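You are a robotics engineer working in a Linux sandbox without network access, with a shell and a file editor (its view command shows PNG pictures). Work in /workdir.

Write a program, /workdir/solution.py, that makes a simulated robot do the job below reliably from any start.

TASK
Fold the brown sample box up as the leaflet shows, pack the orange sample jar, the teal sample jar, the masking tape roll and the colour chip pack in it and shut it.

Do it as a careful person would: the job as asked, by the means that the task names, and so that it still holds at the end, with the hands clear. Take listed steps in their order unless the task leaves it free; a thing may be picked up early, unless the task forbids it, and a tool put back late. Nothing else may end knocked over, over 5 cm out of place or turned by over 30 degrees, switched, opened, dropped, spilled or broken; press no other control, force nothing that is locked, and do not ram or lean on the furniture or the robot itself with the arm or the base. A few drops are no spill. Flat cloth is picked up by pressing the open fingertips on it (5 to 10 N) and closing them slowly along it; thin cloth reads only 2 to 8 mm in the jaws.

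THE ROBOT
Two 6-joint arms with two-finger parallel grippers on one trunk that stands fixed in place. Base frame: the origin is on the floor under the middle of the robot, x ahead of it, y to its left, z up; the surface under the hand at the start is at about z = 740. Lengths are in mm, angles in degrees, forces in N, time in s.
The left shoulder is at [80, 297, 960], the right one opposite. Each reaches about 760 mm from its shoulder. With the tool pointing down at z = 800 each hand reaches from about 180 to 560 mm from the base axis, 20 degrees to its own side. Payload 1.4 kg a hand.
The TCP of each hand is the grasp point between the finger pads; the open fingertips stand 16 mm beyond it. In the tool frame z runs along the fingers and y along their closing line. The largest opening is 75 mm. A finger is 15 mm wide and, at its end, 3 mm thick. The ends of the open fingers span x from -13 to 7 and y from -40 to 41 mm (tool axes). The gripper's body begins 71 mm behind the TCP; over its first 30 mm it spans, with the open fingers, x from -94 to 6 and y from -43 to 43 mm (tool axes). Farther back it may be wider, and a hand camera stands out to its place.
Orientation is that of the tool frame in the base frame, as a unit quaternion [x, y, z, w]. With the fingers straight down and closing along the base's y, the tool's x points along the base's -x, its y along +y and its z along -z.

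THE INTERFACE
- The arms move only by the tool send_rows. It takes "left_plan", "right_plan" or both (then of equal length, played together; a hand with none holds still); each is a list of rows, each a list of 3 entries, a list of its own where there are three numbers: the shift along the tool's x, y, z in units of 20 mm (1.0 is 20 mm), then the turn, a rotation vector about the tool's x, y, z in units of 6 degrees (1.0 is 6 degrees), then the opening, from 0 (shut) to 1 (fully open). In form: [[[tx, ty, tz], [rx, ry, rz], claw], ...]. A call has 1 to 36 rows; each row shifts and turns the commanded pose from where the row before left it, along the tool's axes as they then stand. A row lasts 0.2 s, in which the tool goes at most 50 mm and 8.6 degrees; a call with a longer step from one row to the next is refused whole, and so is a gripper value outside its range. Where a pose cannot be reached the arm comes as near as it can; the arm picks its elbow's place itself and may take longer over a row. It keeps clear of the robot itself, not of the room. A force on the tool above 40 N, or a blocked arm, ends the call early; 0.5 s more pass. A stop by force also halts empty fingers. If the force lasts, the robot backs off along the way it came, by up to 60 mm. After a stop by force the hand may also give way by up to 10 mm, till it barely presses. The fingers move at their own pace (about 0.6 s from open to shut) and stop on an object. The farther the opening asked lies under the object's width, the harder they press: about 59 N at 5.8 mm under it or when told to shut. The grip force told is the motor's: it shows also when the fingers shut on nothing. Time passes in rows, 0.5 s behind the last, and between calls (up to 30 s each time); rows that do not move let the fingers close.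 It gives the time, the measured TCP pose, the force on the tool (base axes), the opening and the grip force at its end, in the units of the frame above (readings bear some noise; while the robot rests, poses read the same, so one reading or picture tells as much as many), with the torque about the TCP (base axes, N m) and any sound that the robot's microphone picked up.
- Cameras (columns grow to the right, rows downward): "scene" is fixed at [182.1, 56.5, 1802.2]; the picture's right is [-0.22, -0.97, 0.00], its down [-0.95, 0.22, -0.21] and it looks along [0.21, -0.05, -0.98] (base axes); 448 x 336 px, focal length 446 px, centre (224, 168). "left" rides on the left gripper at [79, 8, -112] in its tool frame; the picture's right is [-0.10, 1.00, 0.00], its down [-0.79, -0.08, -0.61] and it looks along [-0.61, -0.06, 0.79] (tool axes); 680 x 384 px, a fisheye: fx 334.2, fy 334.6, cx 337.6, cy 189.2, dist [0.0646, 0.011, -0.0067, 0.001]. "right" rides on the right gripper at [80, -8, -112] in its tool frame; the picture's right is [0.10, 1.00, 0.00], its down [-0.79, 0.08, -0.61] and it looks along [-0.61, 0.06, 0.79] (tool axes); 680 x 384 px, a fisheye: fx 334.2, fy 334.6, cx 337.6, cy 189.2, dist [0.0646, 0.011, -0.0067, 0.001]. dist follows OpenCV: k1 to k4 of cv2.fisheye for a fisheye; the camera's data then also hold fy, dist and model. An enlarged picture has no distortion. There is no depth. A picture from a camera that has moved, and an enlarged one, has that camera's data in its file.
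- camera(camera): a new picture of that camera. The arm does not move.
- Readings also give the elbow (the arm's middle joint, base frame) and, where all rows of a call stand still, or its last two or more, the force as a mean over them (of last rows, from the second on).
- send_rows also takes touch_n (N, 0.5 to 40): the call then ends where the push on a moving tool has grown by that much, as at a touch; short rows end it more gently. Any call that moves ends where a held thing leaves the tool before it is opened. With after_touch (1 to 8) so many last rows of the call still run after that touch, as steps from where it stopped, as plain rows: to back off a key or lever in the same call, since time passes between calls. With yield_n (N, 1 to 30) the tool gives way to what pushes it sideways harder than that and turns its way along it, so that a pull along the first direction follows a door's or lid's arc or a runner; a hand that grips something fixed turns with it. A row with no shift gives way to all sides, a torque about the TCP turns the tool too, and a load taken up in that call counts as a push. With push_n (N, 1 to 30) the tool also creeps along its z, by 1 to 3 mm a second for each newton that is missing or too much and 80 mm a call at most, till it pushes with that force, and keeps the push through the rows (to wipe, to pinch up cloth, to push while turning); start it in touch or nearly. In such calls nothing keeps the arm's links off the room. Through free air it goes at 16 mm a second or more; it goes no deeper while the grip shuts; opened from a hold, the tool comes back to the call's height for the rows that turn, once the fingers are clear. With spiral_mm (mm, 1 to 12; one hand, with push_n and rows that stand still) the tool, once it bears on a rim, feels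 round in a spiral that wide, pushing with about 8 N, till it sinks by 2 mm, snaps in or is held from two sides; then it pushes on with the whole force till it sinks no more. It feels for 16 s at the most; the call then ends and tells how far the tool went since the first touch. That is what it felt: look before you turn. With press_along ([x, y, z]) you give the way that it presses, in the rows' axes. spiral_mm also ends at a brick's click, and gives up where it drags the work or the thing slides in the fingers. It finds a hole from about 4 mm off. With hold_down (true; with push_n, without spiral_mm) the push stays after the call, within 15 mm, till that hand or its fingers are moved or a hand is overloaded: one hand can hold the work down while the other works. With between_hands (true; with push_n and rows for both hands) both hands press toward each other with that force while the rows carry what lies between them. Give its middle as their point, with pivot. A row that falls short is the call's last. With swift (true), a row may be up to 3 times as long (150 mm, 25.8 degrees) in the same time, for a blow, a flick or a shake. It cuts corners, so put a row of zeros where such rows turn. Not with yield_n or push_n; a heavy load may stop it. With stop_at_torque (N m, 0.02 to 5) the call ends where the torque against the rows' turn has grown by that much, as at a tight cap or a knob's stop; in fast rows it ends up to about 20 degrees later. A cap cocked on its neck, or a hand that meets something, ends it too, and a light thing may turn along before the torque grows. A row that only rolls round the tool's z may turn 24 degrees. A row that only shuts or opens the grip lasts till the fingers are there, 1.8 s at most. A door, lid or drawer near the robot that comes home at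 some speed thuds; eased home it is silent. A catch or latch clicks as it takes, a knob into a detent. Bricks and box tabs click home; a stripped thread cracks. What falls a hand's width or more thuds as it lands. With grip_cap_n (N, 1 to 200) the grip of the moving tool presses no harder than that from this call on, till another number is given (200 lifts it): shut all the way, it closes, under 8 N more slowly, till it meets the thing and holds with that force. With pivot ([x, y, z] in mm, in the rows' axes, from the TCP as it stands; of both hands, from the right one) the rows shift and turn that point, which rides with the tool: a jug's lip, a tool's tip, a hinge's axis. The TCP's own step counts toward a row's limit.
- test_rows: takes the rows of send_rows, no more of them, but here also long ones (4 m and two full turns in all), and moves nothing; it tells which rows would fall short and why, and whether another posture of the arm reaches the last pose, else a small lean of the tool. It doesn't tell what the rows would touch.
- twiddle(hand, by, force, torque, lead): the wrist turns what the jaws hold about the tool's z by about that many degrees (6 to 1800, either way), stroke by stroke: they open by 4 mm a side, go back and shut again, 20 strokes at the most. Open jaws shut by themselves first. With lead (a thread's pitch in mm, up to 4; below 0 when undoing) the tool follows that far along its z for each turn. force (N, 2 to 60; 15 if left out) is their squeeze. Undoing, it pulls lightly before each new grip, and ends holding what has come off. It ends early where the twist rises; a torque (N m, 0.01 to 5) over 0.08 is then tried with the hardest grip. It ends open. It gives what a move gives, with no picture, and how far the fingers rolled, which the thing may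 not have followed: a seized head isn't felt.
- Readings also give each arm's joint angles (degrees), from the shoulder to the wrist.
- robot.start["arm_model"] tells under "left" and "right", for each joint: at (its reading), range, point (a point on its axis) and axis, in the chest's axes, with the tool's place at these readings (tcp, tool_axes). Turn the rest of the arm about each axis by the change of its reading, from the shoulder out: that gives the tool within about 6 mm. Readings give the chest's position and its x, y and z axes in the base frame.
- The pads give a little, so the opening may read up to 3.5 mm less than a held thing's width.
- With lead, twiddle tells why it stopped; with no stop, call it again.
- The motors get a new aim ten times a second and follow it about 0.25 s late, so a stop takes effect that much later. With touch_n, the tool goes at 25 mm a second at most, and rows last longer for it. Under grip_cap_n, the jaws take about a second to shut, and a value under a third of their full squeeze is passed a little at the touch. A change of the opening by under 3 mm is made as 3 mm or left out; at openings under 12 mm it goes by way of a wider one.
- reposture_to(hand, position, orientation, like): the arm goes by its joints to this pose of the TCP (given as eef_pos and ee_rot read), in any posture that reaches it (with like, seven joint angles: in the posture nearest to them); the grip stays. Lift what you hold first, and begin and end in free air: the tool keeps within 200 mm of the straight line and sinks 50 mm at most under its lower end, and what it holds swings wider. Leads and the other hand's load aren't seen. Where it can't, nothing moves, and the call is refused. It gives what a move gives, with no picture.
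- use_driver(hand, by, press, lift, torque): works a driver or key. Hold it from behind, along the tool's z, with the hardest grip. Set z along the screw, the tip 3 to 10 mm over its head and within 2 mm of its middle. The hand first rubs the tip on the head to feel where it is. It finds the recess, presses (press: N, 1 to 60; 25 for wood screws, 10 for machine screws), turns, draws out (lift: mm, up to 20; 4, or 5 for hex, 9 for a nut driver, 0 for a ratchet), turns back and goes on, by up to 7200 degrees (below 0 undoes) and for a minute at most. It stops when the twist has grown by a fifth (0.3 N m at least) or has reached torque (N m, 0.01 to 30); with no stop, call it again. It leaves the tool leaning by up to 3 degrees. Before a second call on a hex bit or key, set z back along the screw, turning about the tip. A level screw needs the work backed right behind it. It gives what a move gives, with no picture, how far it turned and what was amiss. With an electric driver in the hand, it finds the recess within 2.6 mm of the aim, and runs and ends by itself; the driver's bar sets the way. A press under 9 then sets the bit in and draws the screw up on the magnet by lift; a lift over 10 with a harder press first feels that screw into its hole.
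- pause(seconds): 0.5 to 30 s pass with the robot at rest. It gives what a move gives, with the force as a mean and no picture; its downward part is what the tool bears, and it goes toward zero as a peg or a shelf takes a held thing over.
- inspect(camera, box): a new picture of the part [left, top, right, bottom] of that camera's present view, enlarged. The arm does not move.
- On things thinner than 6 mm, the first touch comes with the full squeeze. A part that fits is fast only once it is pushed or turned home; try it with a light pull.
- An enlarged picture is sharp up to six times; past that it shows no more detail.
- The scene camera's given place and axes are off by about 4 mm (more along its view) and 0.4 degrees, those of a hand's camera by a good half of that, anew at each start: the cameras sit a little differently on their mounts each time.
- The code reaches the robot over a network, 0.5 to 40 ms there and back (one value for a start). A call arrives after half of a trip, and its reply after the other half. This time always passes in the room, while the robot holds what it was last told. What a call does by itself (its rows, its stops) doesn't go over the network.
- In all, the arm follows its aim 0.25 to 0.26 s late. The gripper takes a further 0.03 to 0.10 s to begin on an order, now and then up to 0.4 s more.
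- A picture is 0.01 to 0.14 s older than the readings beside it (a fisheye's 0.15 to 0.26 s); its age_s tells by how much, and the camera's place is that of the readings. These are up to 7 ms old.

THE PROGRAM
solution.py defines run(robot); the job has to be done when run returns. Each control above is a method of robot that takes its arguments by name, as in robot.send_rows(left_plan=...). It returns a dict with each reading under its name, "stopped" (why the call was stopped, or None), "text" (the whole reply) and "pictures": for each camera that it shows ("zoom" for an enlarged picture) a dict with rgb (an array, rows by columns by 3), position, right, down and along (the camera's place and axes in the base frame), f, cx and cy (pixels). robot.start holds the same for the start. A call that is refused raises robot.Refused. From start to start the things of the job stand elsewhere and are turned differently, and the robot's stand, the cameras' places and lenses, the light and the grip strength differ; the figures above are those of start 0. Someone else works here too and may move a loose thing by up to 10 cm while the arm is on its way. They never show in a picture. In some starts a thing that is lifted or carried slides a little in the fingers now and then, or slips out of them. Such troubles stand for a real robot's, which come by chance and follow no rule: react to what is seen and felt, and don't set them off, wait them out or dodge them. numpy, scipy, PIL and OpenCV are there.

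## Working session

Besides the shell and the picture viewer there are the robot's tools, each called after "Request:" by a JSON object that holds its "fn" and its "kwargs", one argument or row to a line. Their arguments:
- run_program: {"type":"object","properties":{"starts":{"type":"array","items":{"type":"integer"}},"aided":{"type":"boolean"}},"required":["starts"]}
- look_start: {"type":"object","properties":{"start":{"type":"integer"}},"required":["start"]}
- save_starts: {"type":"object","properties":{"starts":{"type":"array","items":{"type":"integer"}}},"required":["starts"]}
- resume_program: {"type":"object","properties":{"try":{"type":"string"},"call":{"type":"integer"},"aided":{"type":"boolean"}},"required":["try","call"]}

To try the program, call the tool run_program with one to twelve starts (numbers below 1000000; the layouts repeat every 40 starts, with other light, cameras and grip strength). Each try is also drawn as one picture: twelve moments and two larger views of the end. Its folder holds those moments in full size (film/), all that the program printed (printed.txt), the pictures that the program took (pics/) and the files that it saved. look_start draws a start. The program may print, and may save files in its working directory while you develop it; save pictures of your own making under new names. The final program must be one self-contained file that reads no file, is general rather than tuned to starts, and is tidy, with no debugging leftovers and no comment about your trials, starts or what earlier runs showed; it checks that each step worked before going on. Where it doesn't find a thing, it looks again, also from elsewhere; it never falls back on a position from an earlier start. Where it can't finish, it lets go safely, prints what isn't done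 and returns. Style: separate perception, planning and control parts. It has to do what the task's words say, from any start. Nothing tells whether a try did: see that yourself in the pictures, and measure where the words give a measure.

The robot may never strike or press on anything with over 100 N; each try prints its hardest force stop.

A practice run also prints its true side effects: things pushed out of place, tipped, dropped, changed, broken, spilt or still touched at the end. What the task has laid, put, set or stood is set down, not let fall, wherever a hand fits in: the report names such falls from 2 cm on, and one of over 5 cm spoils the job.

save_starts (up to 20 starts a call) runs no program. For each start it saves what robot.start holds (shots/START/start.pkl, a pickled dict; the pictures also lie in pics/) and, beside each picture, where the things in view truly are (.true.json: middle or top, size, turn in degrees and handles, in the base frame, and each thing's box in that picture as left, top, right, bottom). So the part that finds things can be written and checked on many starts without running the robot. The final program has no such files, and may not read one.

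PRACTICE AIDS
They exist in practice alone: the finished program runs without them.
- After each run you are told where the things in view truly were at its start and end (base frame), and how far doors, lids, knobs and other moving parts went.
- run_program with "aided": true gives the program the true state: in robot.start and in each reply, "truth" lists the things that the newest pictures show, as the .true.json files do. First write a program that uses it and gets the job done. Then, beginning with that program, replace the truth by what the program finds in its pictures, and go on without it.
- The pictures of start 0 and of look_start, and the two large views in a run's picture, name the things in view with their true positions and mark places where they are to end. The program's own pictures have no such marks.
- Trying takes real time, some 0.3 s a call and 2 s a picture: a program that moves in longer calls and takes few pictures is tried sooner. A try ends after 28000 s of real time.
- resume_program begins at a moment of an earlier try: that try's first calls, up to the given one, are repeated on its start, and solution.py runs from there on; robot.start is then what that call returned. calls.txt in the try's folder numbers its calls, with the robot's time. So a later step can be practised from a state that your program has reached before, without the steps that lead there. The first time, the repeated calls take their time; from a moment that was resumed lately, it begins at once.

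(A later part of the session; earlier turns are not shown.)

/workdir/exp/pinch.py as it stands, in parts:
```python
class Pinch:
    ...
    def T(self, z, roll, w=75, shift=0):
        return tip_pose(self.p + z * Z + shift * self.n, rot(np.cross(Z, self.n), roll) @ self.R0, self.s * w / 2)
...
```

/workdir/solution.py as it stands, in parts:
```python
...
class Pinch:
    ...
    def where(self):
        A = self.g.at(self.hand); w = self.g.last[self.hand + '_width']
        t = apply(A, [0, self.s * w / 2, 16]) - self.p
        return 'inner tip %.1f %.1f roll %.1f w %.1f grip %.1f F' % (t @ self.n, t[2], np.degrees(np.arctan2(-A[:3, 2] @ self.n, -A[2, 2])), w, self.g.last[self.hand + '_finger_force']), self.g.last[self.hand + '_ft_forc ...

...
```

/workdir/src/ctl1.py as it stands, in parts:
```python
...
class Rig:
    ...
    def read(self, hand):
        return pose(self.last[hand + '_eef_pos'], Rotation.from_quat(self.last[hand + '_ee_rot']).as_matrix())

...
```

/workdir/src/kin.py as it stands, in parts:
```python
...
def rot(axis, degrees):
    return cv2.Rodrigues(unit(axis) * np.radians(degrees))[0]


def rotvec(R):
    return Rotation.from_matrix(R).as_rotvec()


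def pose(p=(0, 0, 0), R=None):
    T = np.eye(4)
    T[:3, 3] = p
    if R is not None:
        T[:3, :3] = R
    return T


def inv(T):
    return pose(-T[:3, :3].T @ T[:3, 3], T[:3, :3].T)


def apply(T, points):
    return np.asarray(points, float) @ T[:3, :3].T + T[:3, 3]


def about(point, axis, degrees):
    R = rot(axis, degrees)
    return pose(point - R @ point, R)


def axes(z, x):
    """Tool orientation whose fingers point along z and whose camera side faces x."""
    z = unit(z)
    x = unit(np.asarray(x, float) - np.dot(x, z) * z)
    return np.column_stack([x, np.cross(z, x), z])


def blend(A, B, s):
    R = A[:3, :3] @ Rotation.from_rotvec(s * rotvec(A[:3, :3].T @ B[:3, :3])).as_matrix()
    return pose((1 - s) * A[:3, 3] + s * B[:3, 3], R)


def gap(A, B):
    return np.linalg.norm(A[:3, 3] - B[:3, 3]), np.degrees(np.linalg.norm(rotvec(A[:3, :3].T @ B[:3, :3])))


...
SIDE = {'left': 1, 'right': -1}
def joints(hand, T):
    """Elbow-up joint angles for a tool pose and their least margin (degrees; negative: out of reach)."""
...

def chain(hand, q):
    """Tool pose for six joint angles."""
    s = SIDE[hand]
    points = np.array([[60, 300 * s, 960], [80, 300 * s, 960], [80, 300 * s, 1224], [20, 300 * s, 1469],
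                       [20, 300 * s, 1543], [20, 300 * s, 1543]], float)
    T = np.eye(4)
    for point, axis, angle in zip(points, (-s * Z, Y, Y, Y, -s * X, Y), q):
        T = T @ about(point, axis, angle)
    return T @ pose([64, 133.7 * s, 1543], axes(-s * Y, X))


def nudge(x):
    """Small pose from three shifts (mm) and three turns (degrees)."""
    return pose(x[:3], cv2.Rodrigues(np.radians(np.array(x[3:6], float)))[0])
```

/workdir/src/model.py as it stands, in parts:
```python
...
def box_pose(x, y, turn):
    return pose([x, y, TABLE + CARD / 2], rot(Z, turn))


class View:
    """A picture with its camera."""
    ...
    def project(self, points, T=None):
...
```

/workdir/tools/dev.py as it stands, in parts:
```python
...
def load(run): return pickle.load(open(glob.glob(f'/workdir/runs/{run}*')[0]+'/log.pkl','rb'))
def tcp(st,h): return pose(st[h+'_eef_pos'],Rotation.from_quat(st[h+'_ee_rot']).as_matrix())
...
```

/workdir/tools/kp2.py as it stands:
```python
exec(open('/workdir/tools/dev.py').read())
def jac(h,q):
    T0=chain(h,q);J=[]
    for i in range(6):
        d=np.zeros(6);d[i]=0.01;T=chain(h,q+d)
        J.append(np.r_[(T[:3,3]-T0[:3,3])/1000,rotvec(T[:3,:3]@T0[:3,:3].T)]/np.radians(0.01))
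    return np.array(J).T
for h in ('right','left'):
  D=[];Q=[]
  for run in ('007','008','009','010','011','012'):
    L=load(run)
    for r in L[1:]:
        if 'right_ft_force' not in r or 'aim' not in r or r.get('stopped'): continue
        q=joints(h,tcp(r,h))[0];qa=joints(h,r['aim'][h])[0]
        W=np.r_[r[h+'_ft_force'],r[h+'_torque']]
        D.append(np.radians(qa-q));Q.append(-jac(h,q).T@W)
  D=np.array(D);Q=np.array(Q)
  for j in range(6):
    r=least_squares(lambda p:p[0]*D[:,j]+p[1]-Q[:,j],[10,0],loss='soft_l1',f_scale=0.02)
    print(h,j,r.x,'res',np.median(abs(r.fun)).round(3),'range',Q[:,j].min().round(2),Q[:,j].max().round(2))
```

```bash
cd /workdir && cat > tools/kp3.py <<'EOF'
exec(open('/workdir/tools/kp2.py').read().split("for h in ('right'")[0])
h='right'
for run,a,b in (('007',1,40),('012',58,100)):
    L=load(run)
    for i,r in list(enumerate(L))[a:b]:
        if 'right_ft_force' not in r or 'aim' not in r or r.get('stopped') or r.get('pictures'): continue
        q=joints(h,tcp(r,h))[0];qa=joints(h,r['aim'][h])[0]
        W=np.r_[r[h+'_ft_force'],r[h+'_torque']]
        print(i,'dq',np.array2string(qa-q,precision=2,floatmode='fixed',sign=' '),'tau',np.array2string(-jac(h,q).T@W,precision=2,floatmode='fixed',sign=' '),W[:3])
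EOF
python3 tools/kp3.py
```

```text
1 dq [-0.27  0.77 -0.31 -0.97  0.19 -0.43] tau [-0.26 -0.55 -1.44 -1.07  0.07  0.04] [-4.2 -1.5 -0.6]
3 dq [ 0.26  1.20 -0.66 -0.44  0.27 -0.59] tau [-0.04 -0.53 -1.54 -1.28  0.09 -0.13] [-4.4 -2.5  0.2]
4 dq [ 0.18  1.15 -0.07  0.26 -0.47  0.70] tau [ 0.01 -0.23 -1.44 -1.30 -0.02 -0.02] [-4.6 -3.1  0.8]
6 dq [-0.15 -1.58  0.82 -0.62 -0.56  0.51] tau [ 0.29  0.37  1.75  1.34 -0.10 -0.17] [ 5.6  1.1 -0.5]
7 dq [-0.07 -1.67  0.91 -0.38 -0.65 -0.57] tau [ 0.36  0.30  1.70  1.38 -0.11 -0.24] [ 5.5  1.1 -0.8]
9 dq [ 0.51 -1.62  0.59 -0.29 -0.30 -0.55] tau [-0.11  0.50  1.83  1.38 -0.05  0.16] [ 5.1  2.9 -0.5]
10 dq [ 0.62 -1.65  0.58  0.19  0.58  0.70] tau [-0.08 -0.35  0.76  0.91  0.09  0.22] [ 3.3  1.6 -2.1]
11 dq [ 0.59 -0.75  0.55 -0.26  0.52  0.76] tau [-0.03  0.53  1.32  0.88 -0.02  0.17] [3.5 1.7 0.3]
13 dq [-0.31  1.17  1.09 -1.12 -0.63  1.56] tau [-0.11  0.56  0.29 -0.08  0.04  0.04] [0.1 0.2 1.6]
14 dq [-0.34  1.14  0.96 -0.96 -0.57  0.79] tau [-0.20  0.64  0.34 -0.07  0.05  0.04] [0.  0.4 1.8]
15 dq [-0.21  0.58 -0.68  0.31 -0.25 -0.46] tau [ 0.26 -0.78 -1.56 -0.99 -0.17  0.02] [-3.7 -2.1 -0.1]
16 dq [-0.16  0.30 -0.66 -0.71 -0.23  0.60] tau [-0.13 -0.76 -1.14 -0.64  0.01  0.10] [-2.6 -0.9 -0.7]
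17 dq [-0.14  1.14  0.33 -0.59 -0.18  0.61] tau [ 0.05  0.28 -0.35 -0.52 -0.03  0.05] [-1.4 -0.8  1.8]
18 dq [-0.14  1.24  1.00 -0.69 -0.15  0.61] tau [ 0.05  0.81  0.53  0.03 -0.00  0.07] [ 0.6 -0.1  2. ]
19 dq [-0.14  1.19  0.91 -0.58 -0.22  0.61] tau [-0.23  0.69  0.14 -0.26  0.13  0.05] [-0.7  0.2  2.3]
20 dq [-0.22  1.34  1.14 -0.96 -0.22  0.53] tau [-0.01  2.04  1.09 -0.11  0.05  0.04] [0.5 0.1 5.4]
21 dq [-0.19  1.95  1.25 -1.69 -0.22  0.56] tau [-0.20  2.82  1.37 -0.30  0.22 -0.04] [0.1 0.6 7.8]
22 dq [-0.14  2.62  1.29 -2.35 -0.11  0.50] tau [ 0.06  3.01  1.18 -0.59  0.11  0.02] [-0.5 -0.4  8.9]
23 dq [-0.11  3.26  1.35 -3.06 -0.11  0.52] tau [-0.14  3.72  1.65 -0.54  0.18  0.02] [-0.2  0.2 10.6]
24 dq [ 0.05  4.52  1.46 -4.46  0.15  0.57] tau [ 0.14  5.64  1.76 -1.42  0.20  0.05] [-2.6 -1.5 17.3]
26 dq [-0.48  1.39  1.61 -2.22  0.58 -1.05] tau [-0.57  3.06  2.10  0.26  0.42 -0.20] [1.6 2.5 7.2]
27 dq [-0.77  1.20  1.92 -2.68  1.31 -1.22] tau [-0.20  3.55  2.50  0.37  0.30 -0.20] [2.5 1.9 8.2]
28 dq [-0.97  1.26  1.75 -2.54  2.29 -1.44] tau [-0.74  3.22  2.38  0.42  0.53 -0.27] [2.2 3.3 7.3]
29 dq [-1.01  1.33  1.61 -2.47  3.27 -1.38] tau [-1.08  3.78  3.12  0.81  0.74 -0.33] [3.4 4.7 7.9]
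30 dq [-1.09  1.07  1.94 -2.65  4.43 -1.13] tau [-1.49  3.65  2.83  0.60  0.99 -0.32] [2.5 5.3 8. ]
32 dq [-0.49 -0.86  0.81  0.74  0.16 -1.40] tau [-0.09  0.38  1.19  0.74  0.11 -0.05] [3.2 0.2 0.8]
33 dq [-0.47 -0.87  0.44  0.30  0.19 -0.57] tau [-0.17  0.18  1.16  0.90  0.15 -0.07] [ 3.8  0.5 -0.2]
35 dq [-0.45 -0.83  0.39  0.31  0.19 -0.54] tau [-0.12  0.33  1.00  0.64  0.15 -0.09] [2.7 0.5 0.6]
36 dq [-0.45 -0.83  0.39  0.31  0.19 -0.54] tau [-0.26  0.22  1.05  0.77  0.22 -0.08] [3.3 0.9 0.1]
37 dq [-0.44 -0.81  0.37  0.31  0.19 -0.54] tau [ 0.05 -0.03  0.68  0.68  0.06 -0.06] [ 2.6 -0.2 -0.9]
38 dq [-0.44 -0.81  0.37  0.31  0.19 -0.54] tau [-0.27  0.13  0.92  0.77  0.23 -0.06] [ 3.1  0.9 -0.4]
39 dq [-0.44 -0.79  0.35  0.31  0.19 -0.54] tau [-0.08  0.20  0.97  0.73  0.14 -0.11] [3.  0.4 0. ]
58 dq [ 0.24  0.32  0.65 -1.02  0.51 -0.79] tau [ 0.32  0.74  0.71  0.14 -0.23  0.02] [ 1.5 -0.2  2.4]
59 dq [ 0.17 -1.48  0.16 -0.07  0.07 -0.45] tau [ 0.14  0.03  0.99  0.72 -0.05  0.08] [ 2.8  1.4 -2.1]
60 dq [ 0.17 -1.29 -0.69  1.01 -0.48  0.72] tau [ 0.33 -0.55 -0.05  0.26 -0.13  0.10] [ 1.5 -0.6 -2.9]
61 dq [ 0.25  0.89 -0.92  0.86 -0.28  0.50] tau [ 0.11 -0.19 -1.36 -0.93 -0.12 -0.08] [-2.9 -2.6  2.1]
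62 dq [ 0.15  0.32 -0.64 -0.27 -0.19 -0.69] tau [ 0.42 -0.04 -0.76 -0.60 -0.27 -0.10] [-1.  -2.2  1.7]
63 dq [ 0.03  4.46  1.18 -7.00 -0.42 -0.82] tau [ 0.01  5.13  1.55 -1.72 -0.19 -0.18] [-2.5 -1.3 24.5]
64 dq [-0.53  4.49  0.66 -7.17 -0.77 -1.46] tau [-0.86  5.43  0.58 -2.06 -0.29 -0.34] [-8.1 -1.6 26.1]
66 dq [-1.44  3.91  0.39 -5.84 -2.59 -2.36] tau [-1.50  4.63  0.12 -1.77 -0.15 -0.43] [-10.   -0.3  21.1]
68 dq [-1.13  3.85  0.27 -5.48 -2.14 -2.04] tau [-1.53  4.38  0.19 -1.80  0.00 -0.40] [-9.   0.3 19.4]
70 dq [-1.15  3.45  0.61 -5.71 -2.07 -1.87] tau [-1.03  3.73  0.01 -1.75 -0.04 -0.38] [-7.2 -0.6 16.1]
72 dq [-0.43  3.23  0.24 -4.27 -1.21 -1.49] tau [-0.27  2.80  0.24 -1.50 -0.08 -0.30] [-2.9 -0.7 11.5]
74 dq [-0.39 -1.22 -0.83  0.24  0.09 -0.64] tau [-0.19 -0.55 -0.12  0.27  0.19 -0.02] [-0.3  0.8 -2.2]
75 dq [ 0.50 -1.05  0.81 -1.38  1.13  0.91] tau [ 0.07  0.20  1.18  0.88 -0.02  0.19] [ 3.2  1.6 -1.3]
77 dq [ 0.44  1.25 -0.26 -2.10  0.70  0.65] tau [ 0.14  0.48  0.19 -0.14 -0.19  0.05] [ 0.3 -0.6  2.3]
78 dq [ 0.51  1.15 -1.17 -0.56  0.61  0.27] tau [ 0.31 -0.21 -1.11 -0.79 -0.12 -0.09] [-1.8 -2.5  1.7]
79 dq [ 0.19 -0.46 -1.70  0.85 -0.42  0.10] tau [ 0.17 -0.77 -0.29  0.18 -0.02  0.05] [ 0.8 -0.3 -3.5]
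80 dq [ 0.26  3.45 -0.26 -4.04 -0.47  0.01] tau [ 0.04  2.95  0.38 -1.40 -0.21 -0.10] [-2.6 -1.9 15.6]
81 dq [-0.27  3.16 -0.35 -4.96 -0.45 -0.61] tau [-0.55  3.30  0.39 -1.10 -0.33 -0.14] [-5.  -1.2 15.4]
83 dq [-0.52  2.44 -0.20 -2.39 -0.93 -1.37] tau [-0.35  1.42 -0.56 -1.14 -0.01 -0.35] [-4.4 -1.   7.5]
85 dq [-0.43  2.03 -0.14 -2.66 -0.35 -1.16] tau [-0.22  0.89 -1.01 -1.45 -0.01 -0.24] [-4.  -1.8  6.1]
87 dq [-0.34  1.69 -0.75 -1.63  0.03 -0.74] tau [-0.29  0.11 -1.65 -1.63  0.21 -0.31] [-5.2 -2.   4.1]
89 dq [ 0.28 -1.15 -0.11 -0.97  0.07  0.62] tau [ 0.04  0.27  1.23  0.93 -0.01  0.19] [ 3.2  1.8 -1.4]
90 dq [ 0.49 -1.10  0.42 -2.15  1.09  1.18] tau [-0.26  0.13  1.25  0.88  0.17  0.18] [ 2.6  2.6 -2.2]
92 dq [-0.36  1.06 -0.87  1.36  0.36  0.87] tau [-0.13 -0.08 -0.78 -0.58  0.11 -0.13] [-2.3 -0.8  1.4]
93 dq [-0.07  0.47 -0.62  0.50 -0.40  0.59] tau [-0.06 -0.55 -1.27 -0.71  0.08 -0.10] [-2.7 -1.5  0.1]
94 dq [ 0.11  0.21  0.65 -0.63 -0.17 -0.74] tau [ 0.08  0.26  0.43  0.18 -0.03  0.00] [0.9 0.4 0.4]
95 dq [ 0.17  4.12  1.41 -5.08 -0.13 -0.68] tau [-0.25  4.61  1.59 -1.33 -0.02 -0.22] [-2.4  0.  20.3]
96 dq [-0.39  4.26  0.69 -5.17 -0.37 -1.07] tau [-0.66  4.70  0.46 -1.64 -0.33 -0.34] [-7.2 -1.7 21. ]
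98 dq [-0.97  3.90  0.04 -4.25 -1.08 -1.45] tau [-0.91  3.95  0.56 -1.43 -0.14 -0.34] [-5.8 -0.1 15.6]
```

```bash
cd /workdir && python3 - <<'EOF'
s=open('src/kin.py').read()
a=s.index('def chain(hand, q):'); b=s.index('def nudge')
s=s[:a]+'''def linkage(hand, q):
    """Tool pose for six joint angles, with a point on each joint's axis and that axis."""
    s = SIDE[hand]
    rest = np.array([[60, 300 * s, 960], [80, 300 * s, 960], [80, 300 * s, 1224], [20, 300 * s, 1469],
                     [20, 300 * s, 1543], [20, 300 * s, 1543]], float)
    T, points, directions = np.eye(4), [], []
    for point, axis, angle in zip(rest, (-s * Z, Y, Y, Y, -s * X, Y), q):
        points.append(apply(T, point))
        directions.append(T[:3, :3] @ axis)
        T = T @ about(point, axis, angle)
    return T @ pose([64, 133.7 * s, 1543], axes(-s * Y, X)), np.array(points), np.array(directions)


def chain(hand, q):
    return linkage(hand, q)[0]


def joint_torques(hand, q, wrench):
    """Torques (N m) with which the tool exerts a force (N) and a moment about the TCP (N mm)."""
    T, points, directions = linkage(hand, q)
    return ((np.cross(T[:3, 3] - points, wrench[:3]) + wrench[3:]) * directions).sum(1) / 1000


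'''+s[b:]
open('src/kin.py','w').write(s)
EOF
cat > src/ctl2.py <<'EOF'


HANDS = ('left', 'right')
STIFFNESS = np.array([80, 80, 80, 20, 10, 10.0])
FRICTION = np.array([0.2, 1.0, 0.65, 0.55, 0.55, 0.7])
OPEN = 75.0
TIP = 16.0


class Step:
    """A true tool pose, a jaw opening (mm) and the wrench that the tool is to exert there."""

    def __init__(self, T, jaws=None, force=(0, 0, 0), at=None, moment=(0, 0, 0), dwell=0):
        lever = np.zeros(3) if at is None else at - T[:3, 3]
        self.T, self.jaws, self.dwell = T, jaws, dwell
        self.wrench = np.r_[force, np.cross(lever, force) + moment]


class Arm:
    """Turns true tool poses into rows for one soft arm."""

    def __init__(self, name, start):
        self.name, self.offset, self.trim = name, np.zeros(6), np.zeros(6)
        self.update(start)
        self.mount = inv(self.read) @ View(start['pictures'][name]).T
        self.jaws = min(self.width, OPEN)
        self.resync()

    def update(self, reply):
        get = lambda key: reply[f'{self.name}_{key}']
        self.read = pose(get('eef_pos'), Rotation.from_quat(get('ee_rot')).as_matrix())
        self.width, self.grip, self.force = get('width'), get('finger_force'), np.array(get('ft_force'))

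    def resync(self):
        self.aim, self.goal, self.trim = self.read, Step(self.at), np.zeros(6)

    @property
    def at(self):
        return chain(self.name, joints(self.name, self.read)[0] + self.offset)

    def command(self, q, wrench):
        give = np.degrees(joint_torques(self.name, q, wrench) / STIFFNESS)
        return chain(self.name, q - self.offset + self.trim + give)

    def plan(self, steps, stride, turn, lead):
        aims, q0 = [], joints(self.name, self.goal.T)[0]
        for step in steps:
            step = step if isinstance(step, Step) else Step(step)
            self.jaws = self.jaws if step.jaws is None else float(np.clip(step.jaws, 0, OPEN))
            far, angle = gap(self.goal.T, step.T)
            push = np.linalg.norm(step.wrench[:3] - self.goal.wrench[:3])
            count = int(np.ceil(max(far / stride, angle / turn, push / 5, 0.1)))
            for s in np.arange(1, count + 1) / count:
                q, margin = joints(self.name, blend(self.goal.T, step.T, s))
                if margin < 0:
                    print('UNREACHABLE', self.name, margin, q)
                self.trim = np.clip(self.trim + 2 * (q - q0), -lead * FRICTION, lead * FRICTION)
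                aims.append((self.command(q, (1 - s) * self.goal.wrench + s * step.wrench), self.jaws))
                q0 = q
            aims += aims[-1:] * step.dwell
            self.goal = step
        return aims

    def correction(self):
        """Aims that overcome the friction which keeps the joints short of the goal."""
        q = joints(self.name, self.goal.T)[0]
        error = q - joints(self.name, self.at)[0]
        held = joints(self.name, self.aim)[0] - joints(self.name, self.read)[0]
        way = np.sign(error)
        self.trim = np.where(abs(error) > 0.08, way * np.maximum(0.85 * FRICTION, way * held), 0.5 * held)
        return [(self.command(q, self.goal.wrench), self.jaws)] * 2

    def rows(self, aims):
        rows = []
        for T, jaws in aims:
            far, angle = gap(self.aim, T)
            count, first = int(np.ceil(max(far / 48, angle / 8.3, 0.1))), self.aim
            for s in np.arange(1, count + 1) / count:
                aim = blend(first, T, s)
                D, self.aim = inv(self.aim) @ aim, aim
                rows.append([(D[:3, 3] / 20).tolist(), (np.degrees(rotvec(D[:3, :3])) / 6).tolist(), jaws / OPEN])
        return rows


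class Rig:
    """Both arms and the cameras."""

    def __init__(self, robot):
        self.robot = robot
        self.arms = {name: Arm(name, robot.start) for name in HANDS}
        self.scene = View(robot.start['pictures']['scene'])

    def call(self, control, **arguments):
        reply = getattr(self.robot, control)(**arguments)
        if 'left_eef_pos' in reply:
            for arm in self.arms.values():
                arm.update(reply)
        return reply

    def send(self, arm, aims, **options):
        """False if the robot stopped on the way."""
        rows = arm.rows(aims)
        for first in range(0, len(rows), 36):
            reply = self.call('send_rows', **{arm.name + '_plan': rows[first:first + 36]}, **options)
            if reply['stopped']:
                arm.resync()
                return False
        return True

    def move(self, arm, steps, stride=25, turn=5, lead=1.0, **options):
        return self.send(arm, arm.plan(steps, stride, turn, lead), **options)

    def settle(self, arm, tolerance=1.0, tries=4):
        for _ in range(tries):
            if gap(arm.at, arm.goal.T)[0] < tolerance or not self.send(arm, arm.correction()):
                break

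    def look(self, camera):
        return View(self.call('camera', camera=camera)['pictures'][camera])

    def zoom(self, point, half):
        centre = self.scene.project(point)
        size = np.array(self.scene.rgb.shape[1::-1])
        reach = np.minimum(half * self.scene.f[0] / np.linalg.norm(self.scene.T[:3, 3] - point), size[0] / 2)
        reach = reach * size / size[0]
        centre = np.clip(centre, reach, size - reach)
        box = np.r_[centre - reach, centre + reach].tolist()
        return View(self.call('inspect', camera='scene', box=box)['pictures']['zoom'])


DOWN = axes(-Z, -X)


def tip_pose(tip, R, y=0.0):
    """Tool pose that puts a fingertip, y along the closing line from the middle, at a point."""
    return pose(np.asarray(tip, float) - R @ np.array([0, y, TIP]), R)
EOF
cat > src/dev.py <<'EOF'

import pickle, glob, sys, copy
np.set_printoptions(precision=1, suppress=True, linewidth=200)
LOG = []; TRUTH = {}; CALLS = [0]
_call = Rig.call
def call(self, control, **a):
    CALLS[0] += 1
    r = _call(self, control, **a)
    for t in r.get('truth', []): TRUTH[t['name'].replace('brown sample box ', '')] = dict(t, call=CALLS[0])
    for line in r['text'].split('\n'):
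        if control == 'send_rows' and not line.startswith(('t:', 'left_', 'right_', 'chest', 'left joints', 'right joints', 'stops so far')):
            print('   !!', CALLS[0], line[:200])
    LOG.append(dict(r, n=CALLS[0], control=control, arms={h: copy.deepcopy(a.__dict__) for h, a in self.arms.items()}))
    return r
Rig.call = call
class P(pickle.Pickler):
    def reducer_override(self, o):
        if type(o).__name__ == 'Step': return (np.array, (o.T,))
        return NotImplemented
def dump():
    P(open('log.pkl', 'wb')).dump(LOG)
def show(tag, arm):
    T, A = arm.at, arm.goal.T
    print(CALLS[0], tag, arm.name[0], 'at', T[:3, 3], 'off', T[:3, 3] - A[:3, 3], 'rot', np.degrees(rotvec(T[:3, :3] @ A[:3, :3].T)), 'F', arm.force, 'w', arm.width, arm.grip)
NAMES = {'right side': 'near', 'left side': 'far', 'front wall': 'front', 'wall top': 'top', 'inner wall': 'inner', 'back wall': 'back', 'lid': 'lid', 'tuck flap': 'flap'}
def myname(n): return NAMES.get(n) or n.replace('right', 'near').replace('left', 'far').replace('lid wing', 'wing').replace('lid ', '')
def true_angles(fresh=False): return {myname(n): t['now'] for n, t in TRUTH.items() if 'now' in t and (not fresh or t['call'] == CALLS[0])}
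def true_box():
    b = TRUTH['brown sample box']; return box_pose(*b['centre'][:2], b['yaw'] - 180)
def angles():
    b = TRUTH.get('brown sample box')
    print('   ', {n: a for n, a in true_angles(True).items() if abs(a) > 0.9}, b and (b['centre'], (b['yaw']) % 360 - 180, b['tilt'], 'old' * (b['call'] != CALLS[0])))
def restore_old(robot, run, call):
    L = pickle.load(open(glob.glob(f'/workdir/runs/{run}*')[0] + '/log.pkl', 'rb'))
    class R: start = L[0]
    g = Rig(R); g.robot = robot; CALLS[0] = call
    for h, a in g.arms.items():
        a.update(L[call]['state']); a.offset = L[call]['offset'][h]; a.aim = L[call]['aim'][h]; a.goal = Step(L[call]['goal'][h]); a.trim = L[call]['trim'][h]; a.jaws = 75 * L[call]['claw'][h]
    return g
def freeze(o):
    if isinstance(o, dict): return {k: freeze(v) for k, v in o.items()}
    if isinstance(o, list): return [freeze(v) for v in o]
    if type(o).__name__ in globals() and hasattr(o, '__dict__') and not isinstance(o, type):
        return ('@', type(o).__name__, id(o), {k: freeze(v) for k, v in o.__dict__.items() if k != 'robot'})
    return o
def thaw(o, robot, seen):
    if isinstance(o, dict): return {k: thaw(v, robot, seen) for k, v in o.items()}
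    if isinstance(o, list): return [thaw(v, robot, seen) for v in o]
    if isinstance(o, tuple) and len(o) == 4 and isinstance(o[0], str) and o[0] == '@':
        if o[2] not in seen:
            c = globals()[o[1]]; x = seen[o[2]] = c.__new__(c); x.__dict__.update(thaw(o[3], robot, seen))
            if o[1] == 'Rig': x.robot = robot
        return seen[o[2]]
    return o
def checkpoint(o, tag=''):
    print('CHECKPOINT', CALLS[0], tag)
    pickle.dump((freeze(o), TRUTH), open(f'ck{CALLS[0]}.pkl', 'wb'))
def restore(robot, run, call):
    o, t = pickle.load(open(glob.glob(f'/workdir/runs/{run}*')[0] + f'/ck{call}.pkl', 'rb'))
    TRUTH.update(t); CALLS[0] = call
    return thaw(o, robot, {})
EOF
cat > exp/e9.py <<'EOF'

def run(robot):
    g = restore_old(robot,'007',57); a=g.arms['right']
    checkpoint(g)
    for p,R in ((np.array([300,-330,740.]),DOWN),(np.array([420,-340,743.]),rot(Z,90)@DOWN)):
        g.move(a,[Step(tip_pose(p+60*Z,R),0),tip_pose(p+3*Z,R)]); g.settle(a)
        for F in ((0,0,-5),(0,0,-15),(0,0,-25),(8,0,-25),(-8,0,-25),(0,8,-25),(0,-8,-25),(0,0,-25),(0,0,-10)):
            g.move(a,[Step(tip_pose(p,R),0,np.array(F,float),p,dwell=3)],lead=0); show(str(F),a); print('      tip',apply(a.at,[0,0,16])-p)
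        g.move(a,[tip_pose(p+60*Z,R)])
    dump()
EOF
cat > b.sh <<'EOF'
#!/bin/bash
cd /workdir; cat src/kin.py src/model.py src/ctl2.py src/dev.py "$@" > solution.py; python3 -m py_compile solution.py
EOF
chmod +x b.sh; ./b.sh exp/e9.py
```

```text
(no output)
```

Request:
{"fn": "resume_program", "kwargs": {
  "try": "007_start17",
  "call": 57,
  "aided": true
}}

```text
start 17: the program ran to its end; ended at 127 s after 30 calls; force stops 0; side effects: none; picture: runs/014_start17/film.png
truly, at the start (base frame, mm): brown sample box middle [404.0, -114.0, 741.0], turned -171.0 degrees; orange sample jar middle [305.0, 228.0, 759.0], turned -87.0 degrees; brown sample box inside top [404.0, -115.0, 743.0], turned -171.0 degrees; teal sample jar middle [309.0, 152.0, 759.0], turned -87.0 degrees; masking tape roll middle [395.0, 231.0, 753.0], turned -177.0 degrees; colour chip pack middle [399.0, 155.0, 753.0], turned -87.0 degrees; brown sample box right front ear middle [270.0, -21.0, 741.0], turned to -0.0 degrees (shut 90.0, open 0.0); picking tray middle [355.0, 193.0, 747.0], turned -87.0 degrees; brown sample box right side middle [287.0, -132.0, 741.0], turned to -0.0 degrees (shut 90.0, open 0.0); brown sample box front wall middle [386.0, -2.0, 741.0], turned to -0.0 degrees (shut 90.0, open 0.0); brown sample box wall top middle [382.0, 28.0, 741.0], turned to 0.0 degrees (shut 90.0, open 0.0); brown sample box inner wall middle [377.0, 57.0, 741.0], turned to 0.0 degrees (shut 90.0, open 0.0); folded teal t-shirt middle [364.0, 478.0, 792.0], turned -90.0 degrees; brown sample box right back ear middle [305.0, -243.0, 741.0], turned to 0.0 degrees (shut 90.0, open 0.0); folded teal t-shirt middle [377.0, 477.0, 771.0], turned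 -89.0 degrees; folded teal t-shirt middle [368.0, 480.0, 750.0], turned -91.0 degrees
truly, at the end (base frame, mm): brown sample box middle [407.0, -122.0, 742.0], turned -171.0 degrees; orange sample jar middle [305.0, 228.0, 759.0], turned -87.0 degrees; brown sample box inside top [407.0, -123.0, 743.0], turned -171.0 degrees; teal sample jar middle [309.0, 152.0, 759.0], turned -87.0 degrees; masking tape roll middle [395.0, 231.0, 753.0], turned -177.0 degrees; colour chip pack middle [399.0, 155.0, 753.0], turned -87.0 degrees; brown sample box lid middle [441.0, -340.0, 741.0], turned to 0.0 degrees (shut 90.0, open 0.0); brown sample box right lid wing middle [336.0, -360.0, 742.0], turned to 0.1 degrees (shut 90.0, open 0.0); brown sample box back wall middle [425.0, -234.0, 742.0], turned to -0.0 degrees (shut 90.0, open 0.0); brown sample box lid flap middle [457.0, -442.0, 742.0], turned to 0.0 degrees (shut 90.0, open 0.0); brown sample box left lid wing middle [548.0, -327.0, 742.0], turned to 0.0 degrees (shut 90.0, open 0.0); brown sample box right back ear middle [308.0, -251.0, 742.0], turned to 0.0 degrees (shut 90.0, open 0.0); picking tray middle [355.0, 193.0, 747.0], turned -87.0 degrees; brown sample box left back ear middle [541.0, -214.0, 742.0], turned to 0.0 degrees (shut 90.0, open 0.0); yellow duster middle [640.0, -322.0, 760.0], its own corners [[702.0, -312.0, 741.0], [778.0, -375.0, 757.0], [555.0, -433.0, 741.0], [599.0, -254.0, 744.0]], 26% lying open; brown sample box inner wall middle [380.0, 49.0, 741.0], turned to 0.0 degrees (shut 90.0, open 0.0)
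truly, parts that move: brown sample box right front ear turns from 90 (shut) to 0 (open) degrees: -0 at the start, -0 to -0 on the way, -0 at the end; brown sample box right side turns from 90 (shut) to 0 (open) degrees: -0 at the start, -0 to -0 on the way, 0 at the end; brown sample box front wall turns from 90 (shut) to 0 (open) degrees: -0 at the start, -0 to -0 on the way, -0 at the end; brown sample box wall top turns from 90 (shut) to 0 (open) degrees: 0 at the start, 0 to 0 on the way, -0 at the end; brown sample box inner wall turns from 90 (shut) to 0 (open) degrees: 0 at the start, 0 to 0 on the way, 0 at the end; brown sample box right back ear turns from 90 (shut) to 0 (open) degrees: 0 at the start, 0 to 0 on the way, 0 at the end; brown sample box right lid wing turns from 90 (shut) to 0 (open) degrees: 0 at the start, 0 to 0.1 on the way, 0.1 at the end; brown sample box lid turns from 90 (shut) to 0 (open) degrees: -0 at the start, -0 to -0 on the way, 0 at the end
ff [-0.4 -0.  -0.2] rot [-0.1  0.1  0.1] F [-2.1  0.5  3.2] w 0.0 40.3
      tip [-0.4 -0.  -0.2]
64 (0, 0, -15) r at [ 300.6 -330.1  754.8] off [ 0.6 -0.1 -1.2] rot [-0.1 -0.2  0.1] F [ 1.5 -0.4 11. ] w 0.0 40.0
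      tip [ 0.7 -0.1 -1.2]
65 (0, 0, -25) r at [ 300.3 -330.   754.3] off [ 0.3  0.  -1.7] rot [ 0.  -0.2  0.1] F [ 0.6  0.1 19.6] w 0.0 40.2
      tip [ 0.4  0.  -1.7]
66 (8, 0, -25) r at [ 302.3 -328.8  754.2] off [ 2.3  1.2 -1.8] rot [ 0.1 -0.   0.2] F [-7.8  0.5 16.2] w 0.0 40.5
      tip [ 2.3  1.3 -1.8]
67 (-8, 0, -25) r at [ 294.9 -329.3  753.7] off [-5.1  0.7 -2.3] rot [-0.1  1.1  0.2] F [ 8.8 -0.1 21.5] w 0.0 40.6
      tip [-5.4  0.6 -2.3]
68 (0, 8, -25) r at [ 300.2 -327.   754.1] off [ 0.2  3.  -1.9] rot [0.6 0.3 0.3] F [ 2.6 -5.9 19.6] w 0.0 40.8
      tip [ 0.1  3.2 -1.9]
69 (0, -8, -25) r at [ 300.2 -332.8  754. ] off [ 0.2 -2.8 -2. ] rot [-0.6 -0.  -0.1] F [ 2.3  7.5 18.2] w 0.0 40.8
      tip [ 0.2 -3.  -2. ]
70 (0, 0, -25) r at [ 300.3 -329.9  754.1] off [ 0.3  0.1 -1.9] rot [0.  0.1 0.1] F [ 0.2 -0.5 20. ] w 0.0 40.8
      tip [ 0.3  0.1 -1.9]
71 (0, 0, -10) r at [ 300.6 -330.1  754.7] off [ 0.6 -0.1 -1.3] rot [ 0.  -0.   0.1] F [2.3 0.1 7.8] w 0.0 40.1
      tip [ 0.6 -0.1 -1.3]
78 (0, 0, -5) r at [ 416.5 -337.6  758.3] off [-3.5  2.4 -0.7] rot [0.4 0.6 0.2] F [-0.9 -1.2  3.2] w 0.0 40.3
      tip [-3.6  2.5 -0.7]
79 (0, 0, -15) r at [ 415.7 -338.4  756.9] off [-4.3  1.6 -2.1] rot [ 0.7  0.9 -0. ] F [-0.9  0.1 12.3] w 0.0 40.6
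      tip [-4.5  1.8 -2. ]
80 (0, 0, -25) r at [ 413.1 -338.4  755. ] off [-6.9  1.6 -4. ] rot [ 0.7  1.1 -0.2] F [ 1.5 -0.9 22.6] w 0.0 40.5
      tip [-7.2  1.8 -4. ]
81 (8, 0, -25) r at [ 417.1 -336.6  756.2] off [-2.9  3.4 -2.8] rot [0.8 0.4 0.2] F [-6.2  0.3 20.2] w 0.0 39.9
      tip [-3.   3.6 -2.8]
82 (-8, 0, -25) r at [ 408.6 -338.7  752.6] off [-11.4   1.3  -6.4] rot [ 0.7  2.3 -0.3] F [ 3.4  0.4 25.5] w 0.0 40.5
      tip [-12.    1.5  -6.4]
83 (0, 8, -25) r at [ 415.3 -334.6  755.7] off [-4.7  5.4 -3.3] rot [1.2 1.2 0.3] F [-0.7 -6.6 22.4] w 0.0 40.7
      tip [-5.   5.7 -3.3]
84 (0, -8, -25) r at [ 415.  -341.9  756.3] off [-5.  -1.9 -2.7] rot [-0.1  1.1 -0.3] F [-0.6  6.1 21.7] w 0.0 40.3
      tip [-5.3 -1.9 -2.7]
85 (0, 0, -25) r at [ 414.9 -337.9  755.7] off [-5.1  2.1 -3.3] rot [ 0.7  1.2 -0. ] F [ 0.4  0.3 22.3] w 0.0 40.2
      tip [-5.4  2.3 -3.3]
86 (0, 0, -10) r at [ 416.4 -338.9  757.5] off [-3.6  1.1 -1.5] rot [ 0.5  0.9 -0.2] F [1.4 1.1 9.9] w 0.0 40.3
      tip [-3.8  1.3 -1.5]
```

```bash
cd /workdir && cat > exp/pinch2.py <<'EOF'

class Pinch:
    """crease point c (mid thickness), inward n, panel length L, camera side cam"""
    def __init__(self, g, arm, c, n, L, cam):
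        self.g, self.arm, self.c, self.n, self.L = g, arm, c, n, L
        self.R0 = axes(-Z, cam)
        self.s = np.sign(self.R0[:, 1] @ n)
        self.k = np.cross(Z, n)
    def tip(self, a): return self.c + a * self.n + 1.5 * Z
    def T(self, a, roll, w, z=0):
        return tip_pose(self.tip(a) + z * Z, rot(self.k, roll) @ self.R0, self.s * w / 2)
    def span(self, a, th):
        t = np.radians(th)
        return np.array([a + self.L * np.cos(t) + 1.5 * np.sin(t), self.L * np.sin(t) - 1.5 * np.cos(t) - 1.5])
    def hold(self, a, th, h):
        d = self.span(a, th); r = np.linalg.norm(d)
        return np.degrees(np.arctan2(d[1], d[0]) - np.arcsin(h / r)), np.sqrt(r * r - h * h)
    def where(self):
        A = self.arm.at; w = self.arm.width
        t = apply(A, [0, self.s * w / 2, 16]) - self.tip(0)
        return '%d a %.1f z %.1f roll %.1f w %.1f grip %.1f F' % (CALLS[0], t @ self.n, t[2], np.degrees(np.arctan2(-A[:3, 2] @ self.n, -A[2, 2])), w, self.arm.grip), self.arm.force
    def z(self, tag):
        print(tag, *self.where(), end=''); self.g.zoom(self.c + 20 * Z, 110); angles()
    def cycle(self, th0, ths, cap=14, press=20, inward=4, M=350):
        g, arm, n = self.g, self.arm, self.n
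        a = min(75 - 4 - self.span(0, th0)[0], 20); r0 = -2.3
        w0 = min(75, self.span(a, th0)[0] + 6)
        g.move(arm, [Step(self.T(a, r0, w0, 12), w0), self.T(a, r0, w0, 3)]); g.settle(arm, 1.2)
        at = self.tip(a - (15 if th0 < 4 else 5))
        g.move(arm, [Step(self.T(a, r0, w0), None, -press * Z, at, dwell=1)], lead=0); self.z('press')
        d = self.span(a, th0); h = d[1] * np.cos(np.radians(r0)) - d[0] * np.sin(np.radians(r0)); w = self.hold(a, th0, h)[1]
        g.move(arm, [Step(self.T(a, r0, w), 0, -press * Z + inward * n, at, dwell=5)], lead=0, grip_cap_n=cap); self.z('close')
        for th in ths:
            r, w = self.hold(a, th, h)
            g.move(arm, [Step(self.T(a, r, w), 0, -press * Z + inward * n, self.tip(a), self.k * M * min(1, (th - th0) / 23), dwell=1)], turn=3, lead=0.7); self.z('th%d r%d w%d' % (th, r, w))
            if arm.width < w - 9: break
        g.move(arm, [Step(self.T(a, r * 0.7, 75), 75, -5 * Z, self.tip(a), dwell=2), self.T(a, r * 0.5, 75, 12), self.T(a, r0, 75, 15)], turn=4); self.z('free')

def run(robot):
    g = restore_old(robot,'007',57); a=g.arms['right']; B=box_pose(407,-122,9)
    g.move(a,[pose(apply(B,[-110,-10,80]),axes(-Z,-B[:3,1]))])
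    th=0
    for ths in ((10,20,27,33),(20,35,50,62),(55,70,85)):
        P=Pinch(g,a,apply(B,[-91.5,-10,0]),B[:3,0],53.5,-B[:3,1])
        P.cycle(th,ths); B=true_box(); th=true_angles()['near']
        checkpoint(g)
    dump()
EOF
./b.sh exp/pinch2.py
```

```text
(no output)
```

Request:
{"fn": "resume_program", "kwargs": {
  "try": "007_start17",
  "call": 57,
  "aided": true
}}

```text
start 17: the program ran to its end; ended at 129 s after 45 calls; force stops 0; side effects: none; picture: runs/015_start17/film.png
truly, at the start (base frame, mm): brown sample box middle [404.0, -114.0, 741.0], turned -171.0 degrees; orange sample jar middle [305.0, 228.0, 759.0], turned -87.0 degrees; brown sample box inside top [404.0, -115.0, 743.0], turned -171.0 degrees; teal sample jar middle [309.0, 152.0, 759.0], turned -87.0 degrees; masking tape roll middle [395.0, 231.0, 753.0], turned -177.0 degrees; colour chip pack middle [399.0, 155.0, 753.0], turned -87.0 degrees; brown sample box right front ear middle [270.0, -21.0, 741.0], turned to -0.0 degrees (shut 90.0, open 0.0); picking tray middle [355.0, 193.0, 747.0], turned -87.0 degrees; brown sample box right side middle [287.0, -132.0, 741.0], turned to -0.0 degrees (shut 90.0, open 0.0); brown sample box front wall middle [386.0, -2.0, 741.0], turned to -0.0 degrees (shut 90.0, open 0.0); brown sample box wall top middle [382.0, 28.0, 741.0], turned to 0.0 degrees (shut 90.0, open 0.0); brown sample box inner wall middle [377.0, 57.0, 741.0], turned to 0.0 degrees (shut 90.0, open 0.0); folded teal t-shirt middle [364.0, 478.0, 792.0], turned -90.0 degrees; brown sample box right back ear middle [305.0, -243.0, 741.0], turned to 0.0 degrees (shut 90.0, open 0.0); folded teal t-shirt middle [377.0, 477.0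, 771.0], turned -89.0 degrees; folded teal t-shirt middle [368.0, 480.0, 750.0], turned -91.0 degrees
truly, at the end (base frame, mm): brown sample box middle [417.0, -119.0, 742.0], turned -172.0 degrees; orange sample jar middle [305.0, 228.0, 759.0], turned -87.0 degrees; brown sample box inside top [417.0, -121.0, 743.0], turned -172.0 degrees; teal sample jar middle [309.0, 152.0, 759.0], turned -87.0 degrees; masking tape roll middle [395.0, 231.0, 753.0], turned -177.0 degrees; colour chip pack middle [399.0, 155.0, 753.0], turned -87.0 degrees; brown sample box right side middle [301.0, -136.0, 749.0], turned to 16.5 degrees (shut 90.0, open 0.0); brown sample box right back ear middle [317.0, -247.0, 749.0], turned to 0.0 degrees (shut 90.0, open 0.0); brown sample box right front ear middle [285.0, -24.0, 749.0], turned to 0.0 degrees (shut 90.0, open 0.0); brown sample box back wall middle [433.0, -231.0, 742.0], turned to 0.1 degrees (shut 90.0, open 0.0); picking tray middle [355.0, 193.0, 747.0], turned -87.0 degrees; brown sample box front wall middle [401.0, -7.0, 742.0], turned to 0.1 degrees (shut 90.0, open 0.0); brown sample box wall top middle [397.0, 23.0, 742.0], turned to -0.0 degrees (shut 90.0, open 0.0); brown sample box right lid wing middle [342.0, -357.0, 742.0], turned to 0.0 degrees (shut 90.0, open 0.0); brown sample box inner wall middle [393.0, 52.0, 742.0], turned to -0.0 degrees (shut 90.0, open 0.0); brown sample box lid middle [448.0, -338.0, 742.0], turned to -0.1 degrees (shut 90.0, open 0.0)
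truly, parts that move: brown sample box right front ear turns from 90 (shut) to 0 (open) degrees: -0 at the start, -0 to -0 on the way, 0 at the end; brown sample box right side turns from 90 (shut) to 0 (open) degrees: -0 at the start, -0 to 39.5 on the way, 16.5 at the end; brown sample box front wall turns from 90 (shut) to 0 (open) degrees: -0 at the start, -0 to 0.1 on the way, 0.1 at the end; brown sample box wall top turns from 90 (shut) to 0 (open) degrees: 0 at the start, 0 to 0 on the way, -0 at the end; brown sample box inner wall turns from 90 (shut) to 0 (open) degrees: 0 at the start, 0 to 0 on the way, -0 at the end; brown sample box right back ear turns from 90 (shut) to 0 (open) degrees: 0 at the start, 0 to 0 on the way, 0 at the end; brown sample box right lid wing turns from 90 (shut) to 0 (open) degrees: 0 at the start, 0 to 0 on the way, 0 at the end; brown sample box lid turns from 90 (shut) to 0 (open) degrees: -0 at the start, -0.1 to -0 on the way, -0.1 at the end
press 63 a 11.5 z -1.8 roll -0.9 w 74.9 grip 0.0 F [-0.8 -0.1 19.2]    {} ([407.0, -122.0, 741.0], 9.0, 0, '')
close 65 a 12.0 z -1.1 roll -1.9 w 66.5 grip 15.8 F [-3.7 -1.7 17.2]    {} ([406.0, -121.0, 741.0], 9.0, 0, '')
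th10 r5 w70 67 a 12.0 z -1.5 roll 5.5 w 66.1 grip 13.9 F [-5.8  0.2 18.2]    {'near': 9.6} ([406.0, -121.0, 741.0], 9.0, 0, '')
th20 r12 w69 69 a 12.3 z -1.4 roll 13.7 w 65.4 grip 9.6 F [-4.8  0.1 17.1]    {'near': 20.0} ([406.0, -121.0, 741.0], 9.0, 0, '')
th27 r18 w69 71 a 9.5 z -1.4 roll 18.6 w 49.0 grip 0.0 F [-3.2 -0.3 15.1]    {'near': 6.3} ([406.0, -121.0, 741.0], 9.0, 0, '')
free 73 a 11.4 z 13.0 roll -0.8 w 74.9 grip 0.0 F [ 2.9  0.7 -1.8]    {'near': 6.3} ([406.0, -121.0, 742.0], 9.0, 0, '')
CHECKPOINT 74 
press 80 a 10.6 z -1.9 roll -1.0 w 74.9 grip 0.2 F [-2.5 -0.2 20.2]    {'near': 6.3} ([406.0, -121.0, 741.0], 9.0, 0, '')
close 82 a 9.8 z -1.2 roll -1.7 w 64.6 grip 11.4 F [-3.2 -0.4 17.1]    {'near': 6.6} ([405.0, -121.0, 741.0], 9.0, 0, '')
th20 r7 w69 84 a 9.3 z -1.4 roll 9.1 w 63.1 grip 10.0 F [-4.4 -0.2 15.6]    {'near': 20.0} ([405.0, -121.0, 741.0], 9.0, 0, '')
th35 r19 w68 86 a 3.7 z -0.9 roll 21.0 w 52.4 grip 0.1 F [-1.7  0.7 13.7]    {'near': 11.3} ([410.0, -120.0, 741.0], 9.0, 0, '')
free 88 a 14.6 z 14.6 roll -1.6 w 74.9 grip 0.0 F [ 2.8  1.9 -2.3]    {'near': 11.3} ([410.0, -120.0, 742.0], 9.0, 0, '')
CHECKPOINT 89 
press 95 a 10.4 z -1.7 roll -0.6 w 74.9 grip 0.1 F [-1.2 -0.6 19.5]    {'near': 11.3} ([410.0, -120.0, 741.0], 9.0, 0, '')
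close 97 a 10.4 z -1.3 roll -1.4 w 64.6 grip 10.9 F [-4.9 -2.5 17.5]    {'near': 11.5} ([409.0, -120.0, 741.0], 9.0, 0, '')
th55 r30 w64 99 a 4.5 z -0.8 roll 32.2 w 49.0 grip 11.0 F [-3.9 -0.5 12.8]    {'near': 39.5} ([417.0, -119.0, 741.0], 8.0, 0, '')
free 101 a 11.2 z 13.4 roll -0.8 w 74.9 grip 0.0 F [ 3.2  1.  -1.3]    {'near': 16.5} ([417.0, -119.0, 742.0], 8.0, 0, '')
CHECKPOINT 102
```

```bash
cd /workdir && cat $(ls -d runs/* | tail -1)/printed.txt
```

```text
press 63 a 11.5 z -1.8 roll -0.9 w 74.9 grip 0.0 F [-0.8 -0.1 19.2]    {} ([407.0, -122.0, 741.0], 9.0, 0, '')
close 65 a 12.0 z -1.1 roll -1.9 w 66.5 grip 15.8 F [-3.7 -1.7 17.2]    {} ([406.0, -121.0, 741.0], 9.0, 0, '')
th10 r5 w70 67 a 12.0 z -1.5 roll 5.5 w 66.1 grip 13.9 F [-5.8  0.2 18.2]    {'near': 9.6} ([406.0, -121.0, 741.0], 9.0, 0, '')
th20 r12 w69 69 a 12.3 z -1.4 roll 13.7 w 65.4 grip 9.6 F [-4.8  0.1 17.1]    {'near': 20.0} ([406.0, -121.0, 741.0], 9.0, 0, '')
th27 r18 w69 71 a 9.5 z -1.4 roll 18.6 w 49.0 grip 0.0 F [-3.2 -0.3 15.1]    {'near': 6.3} ([406.0, -121.0, 741.0], 9.0, 0, '')
free 73 a 11.4 z 13.0 roll -0.8 w 74.9 grip 0.0 F [ 2.9  0.7 -1.8]    {'near': 6.3} ([406.0, -121.0, 742.0], 9.0, 0, '')
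CHECKPOINT 74 
press 80 a 10.6 z -1.9 roll -1.0 w 74.9 grip 0.2 F [-2.5 -0.2 20.2]    {'near': 6.3} ([406.0, -121.0, 741.0], 9.0, 0, '')
close 82 a 9.8 z -1.2 roll -1.7 w 64.6 grip 11.4 F [-3.2 -0.4 17.1]    {'near': 6.6} ([405.0, -121.0, 741.0], 9.0, 0, '')
th20 r7 w69 84 a 9.3 z -1.4 roll 9.1 w 63.1 grip 10.0 F [-4.4 -0.2 15.6]    {'near': 20.0} ([405.0, -121.0, 741.0], 9.0, 0, '')
th35 r19 w68 86 a 3.7 z -0.9 roll 21.0 w 52.4 grip 0.1 F [-1.7  0.7 13.7]    {'near': 11.3} ([410.0, -120.0, 741.0], 9.0, 0, '')
free 88 a 14.6 z 14.6 roll -1.6 w 74.9 grip 0.0 F [ 2.8  1.9 -2.3]    {'near': 11.3} ([410.0, -120.0, 742.0], 9.0, 0, '')
CHECKPOINT 89 
press 95 a 10.4 z -1.7 roll -0.6 w 74.9 grip 0.1 F [-1.2 -0.6 19.5]    {'near': 11.3} ([410.0, -120.0, 741.0], 9.0, 0, '')
close 97 a 10.4 z -1.3 roll -1.4 w 64.6 grip 10.9 F [-4.9 -2.5 17.5]    {'near': 11.5} ([409.0, -120.0, 741.0], 9.0, 0, '')
th55 r30 w64 99 a 4.5 z -0.8 roll 32.2 w 49.0 grip 11.0 F [-3.9 -0.5 12.8]    {'near': 39.5} ([417.0, -119.0, 741.0], 8.0, 0, '')
free 101 a 11.2 z 13.4 roll -0.8 w 74.9 grip 0.0 F [ 3.2  1.  -1.3]    {'near': 16.5} ([417.0, -119.0, 742.0], 8.0, 0, '')
CHECKPOINT 102 
```

```bash
cd /workdir && python3 - <<'EOF'
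s=open('exp/pinch2.py').read()
s=s[:s.index('def run(robot)')]
s=s.replace("def cycle(self, th0, ths, cap=14, press=20, inward=4, M=350):","def cycle(self, th0, ths, cap=14, press=20, inward=4, M=350, amax=20):")
s=s.replace("self.span(0, th0)[0], 20)","self.span(0, th0)[0], amax)")
s=s.replace("turn=3, lead=0.7); self.z(","turn=3, lead=0.7, grip_cap_n=cap+th/100); self.z(")
open('exp/pinch2.py','w').write(s)
EOF
cat > exp/e10.py <<'EOF'

def run(robot):
    g = restore(robot,'015',74); a=g.arms['right']; B=true_box(); th=true_angles()['near']
    for ths in ((15,22,29,36,43,50,57),(45,55,65,75,85)):
        P=Pinch(g,a,apply(B,[-91.5,-10,0]),B[:3,0],53.5,-B[:3,1])
        P.cycle(th,ths); B=true_box(); th=true_angles()['near']
        checkpoint(g)
    dump()
EOF
./b.sh exp/pinch2.py exp/e10.py
```

```text
(no output)
```

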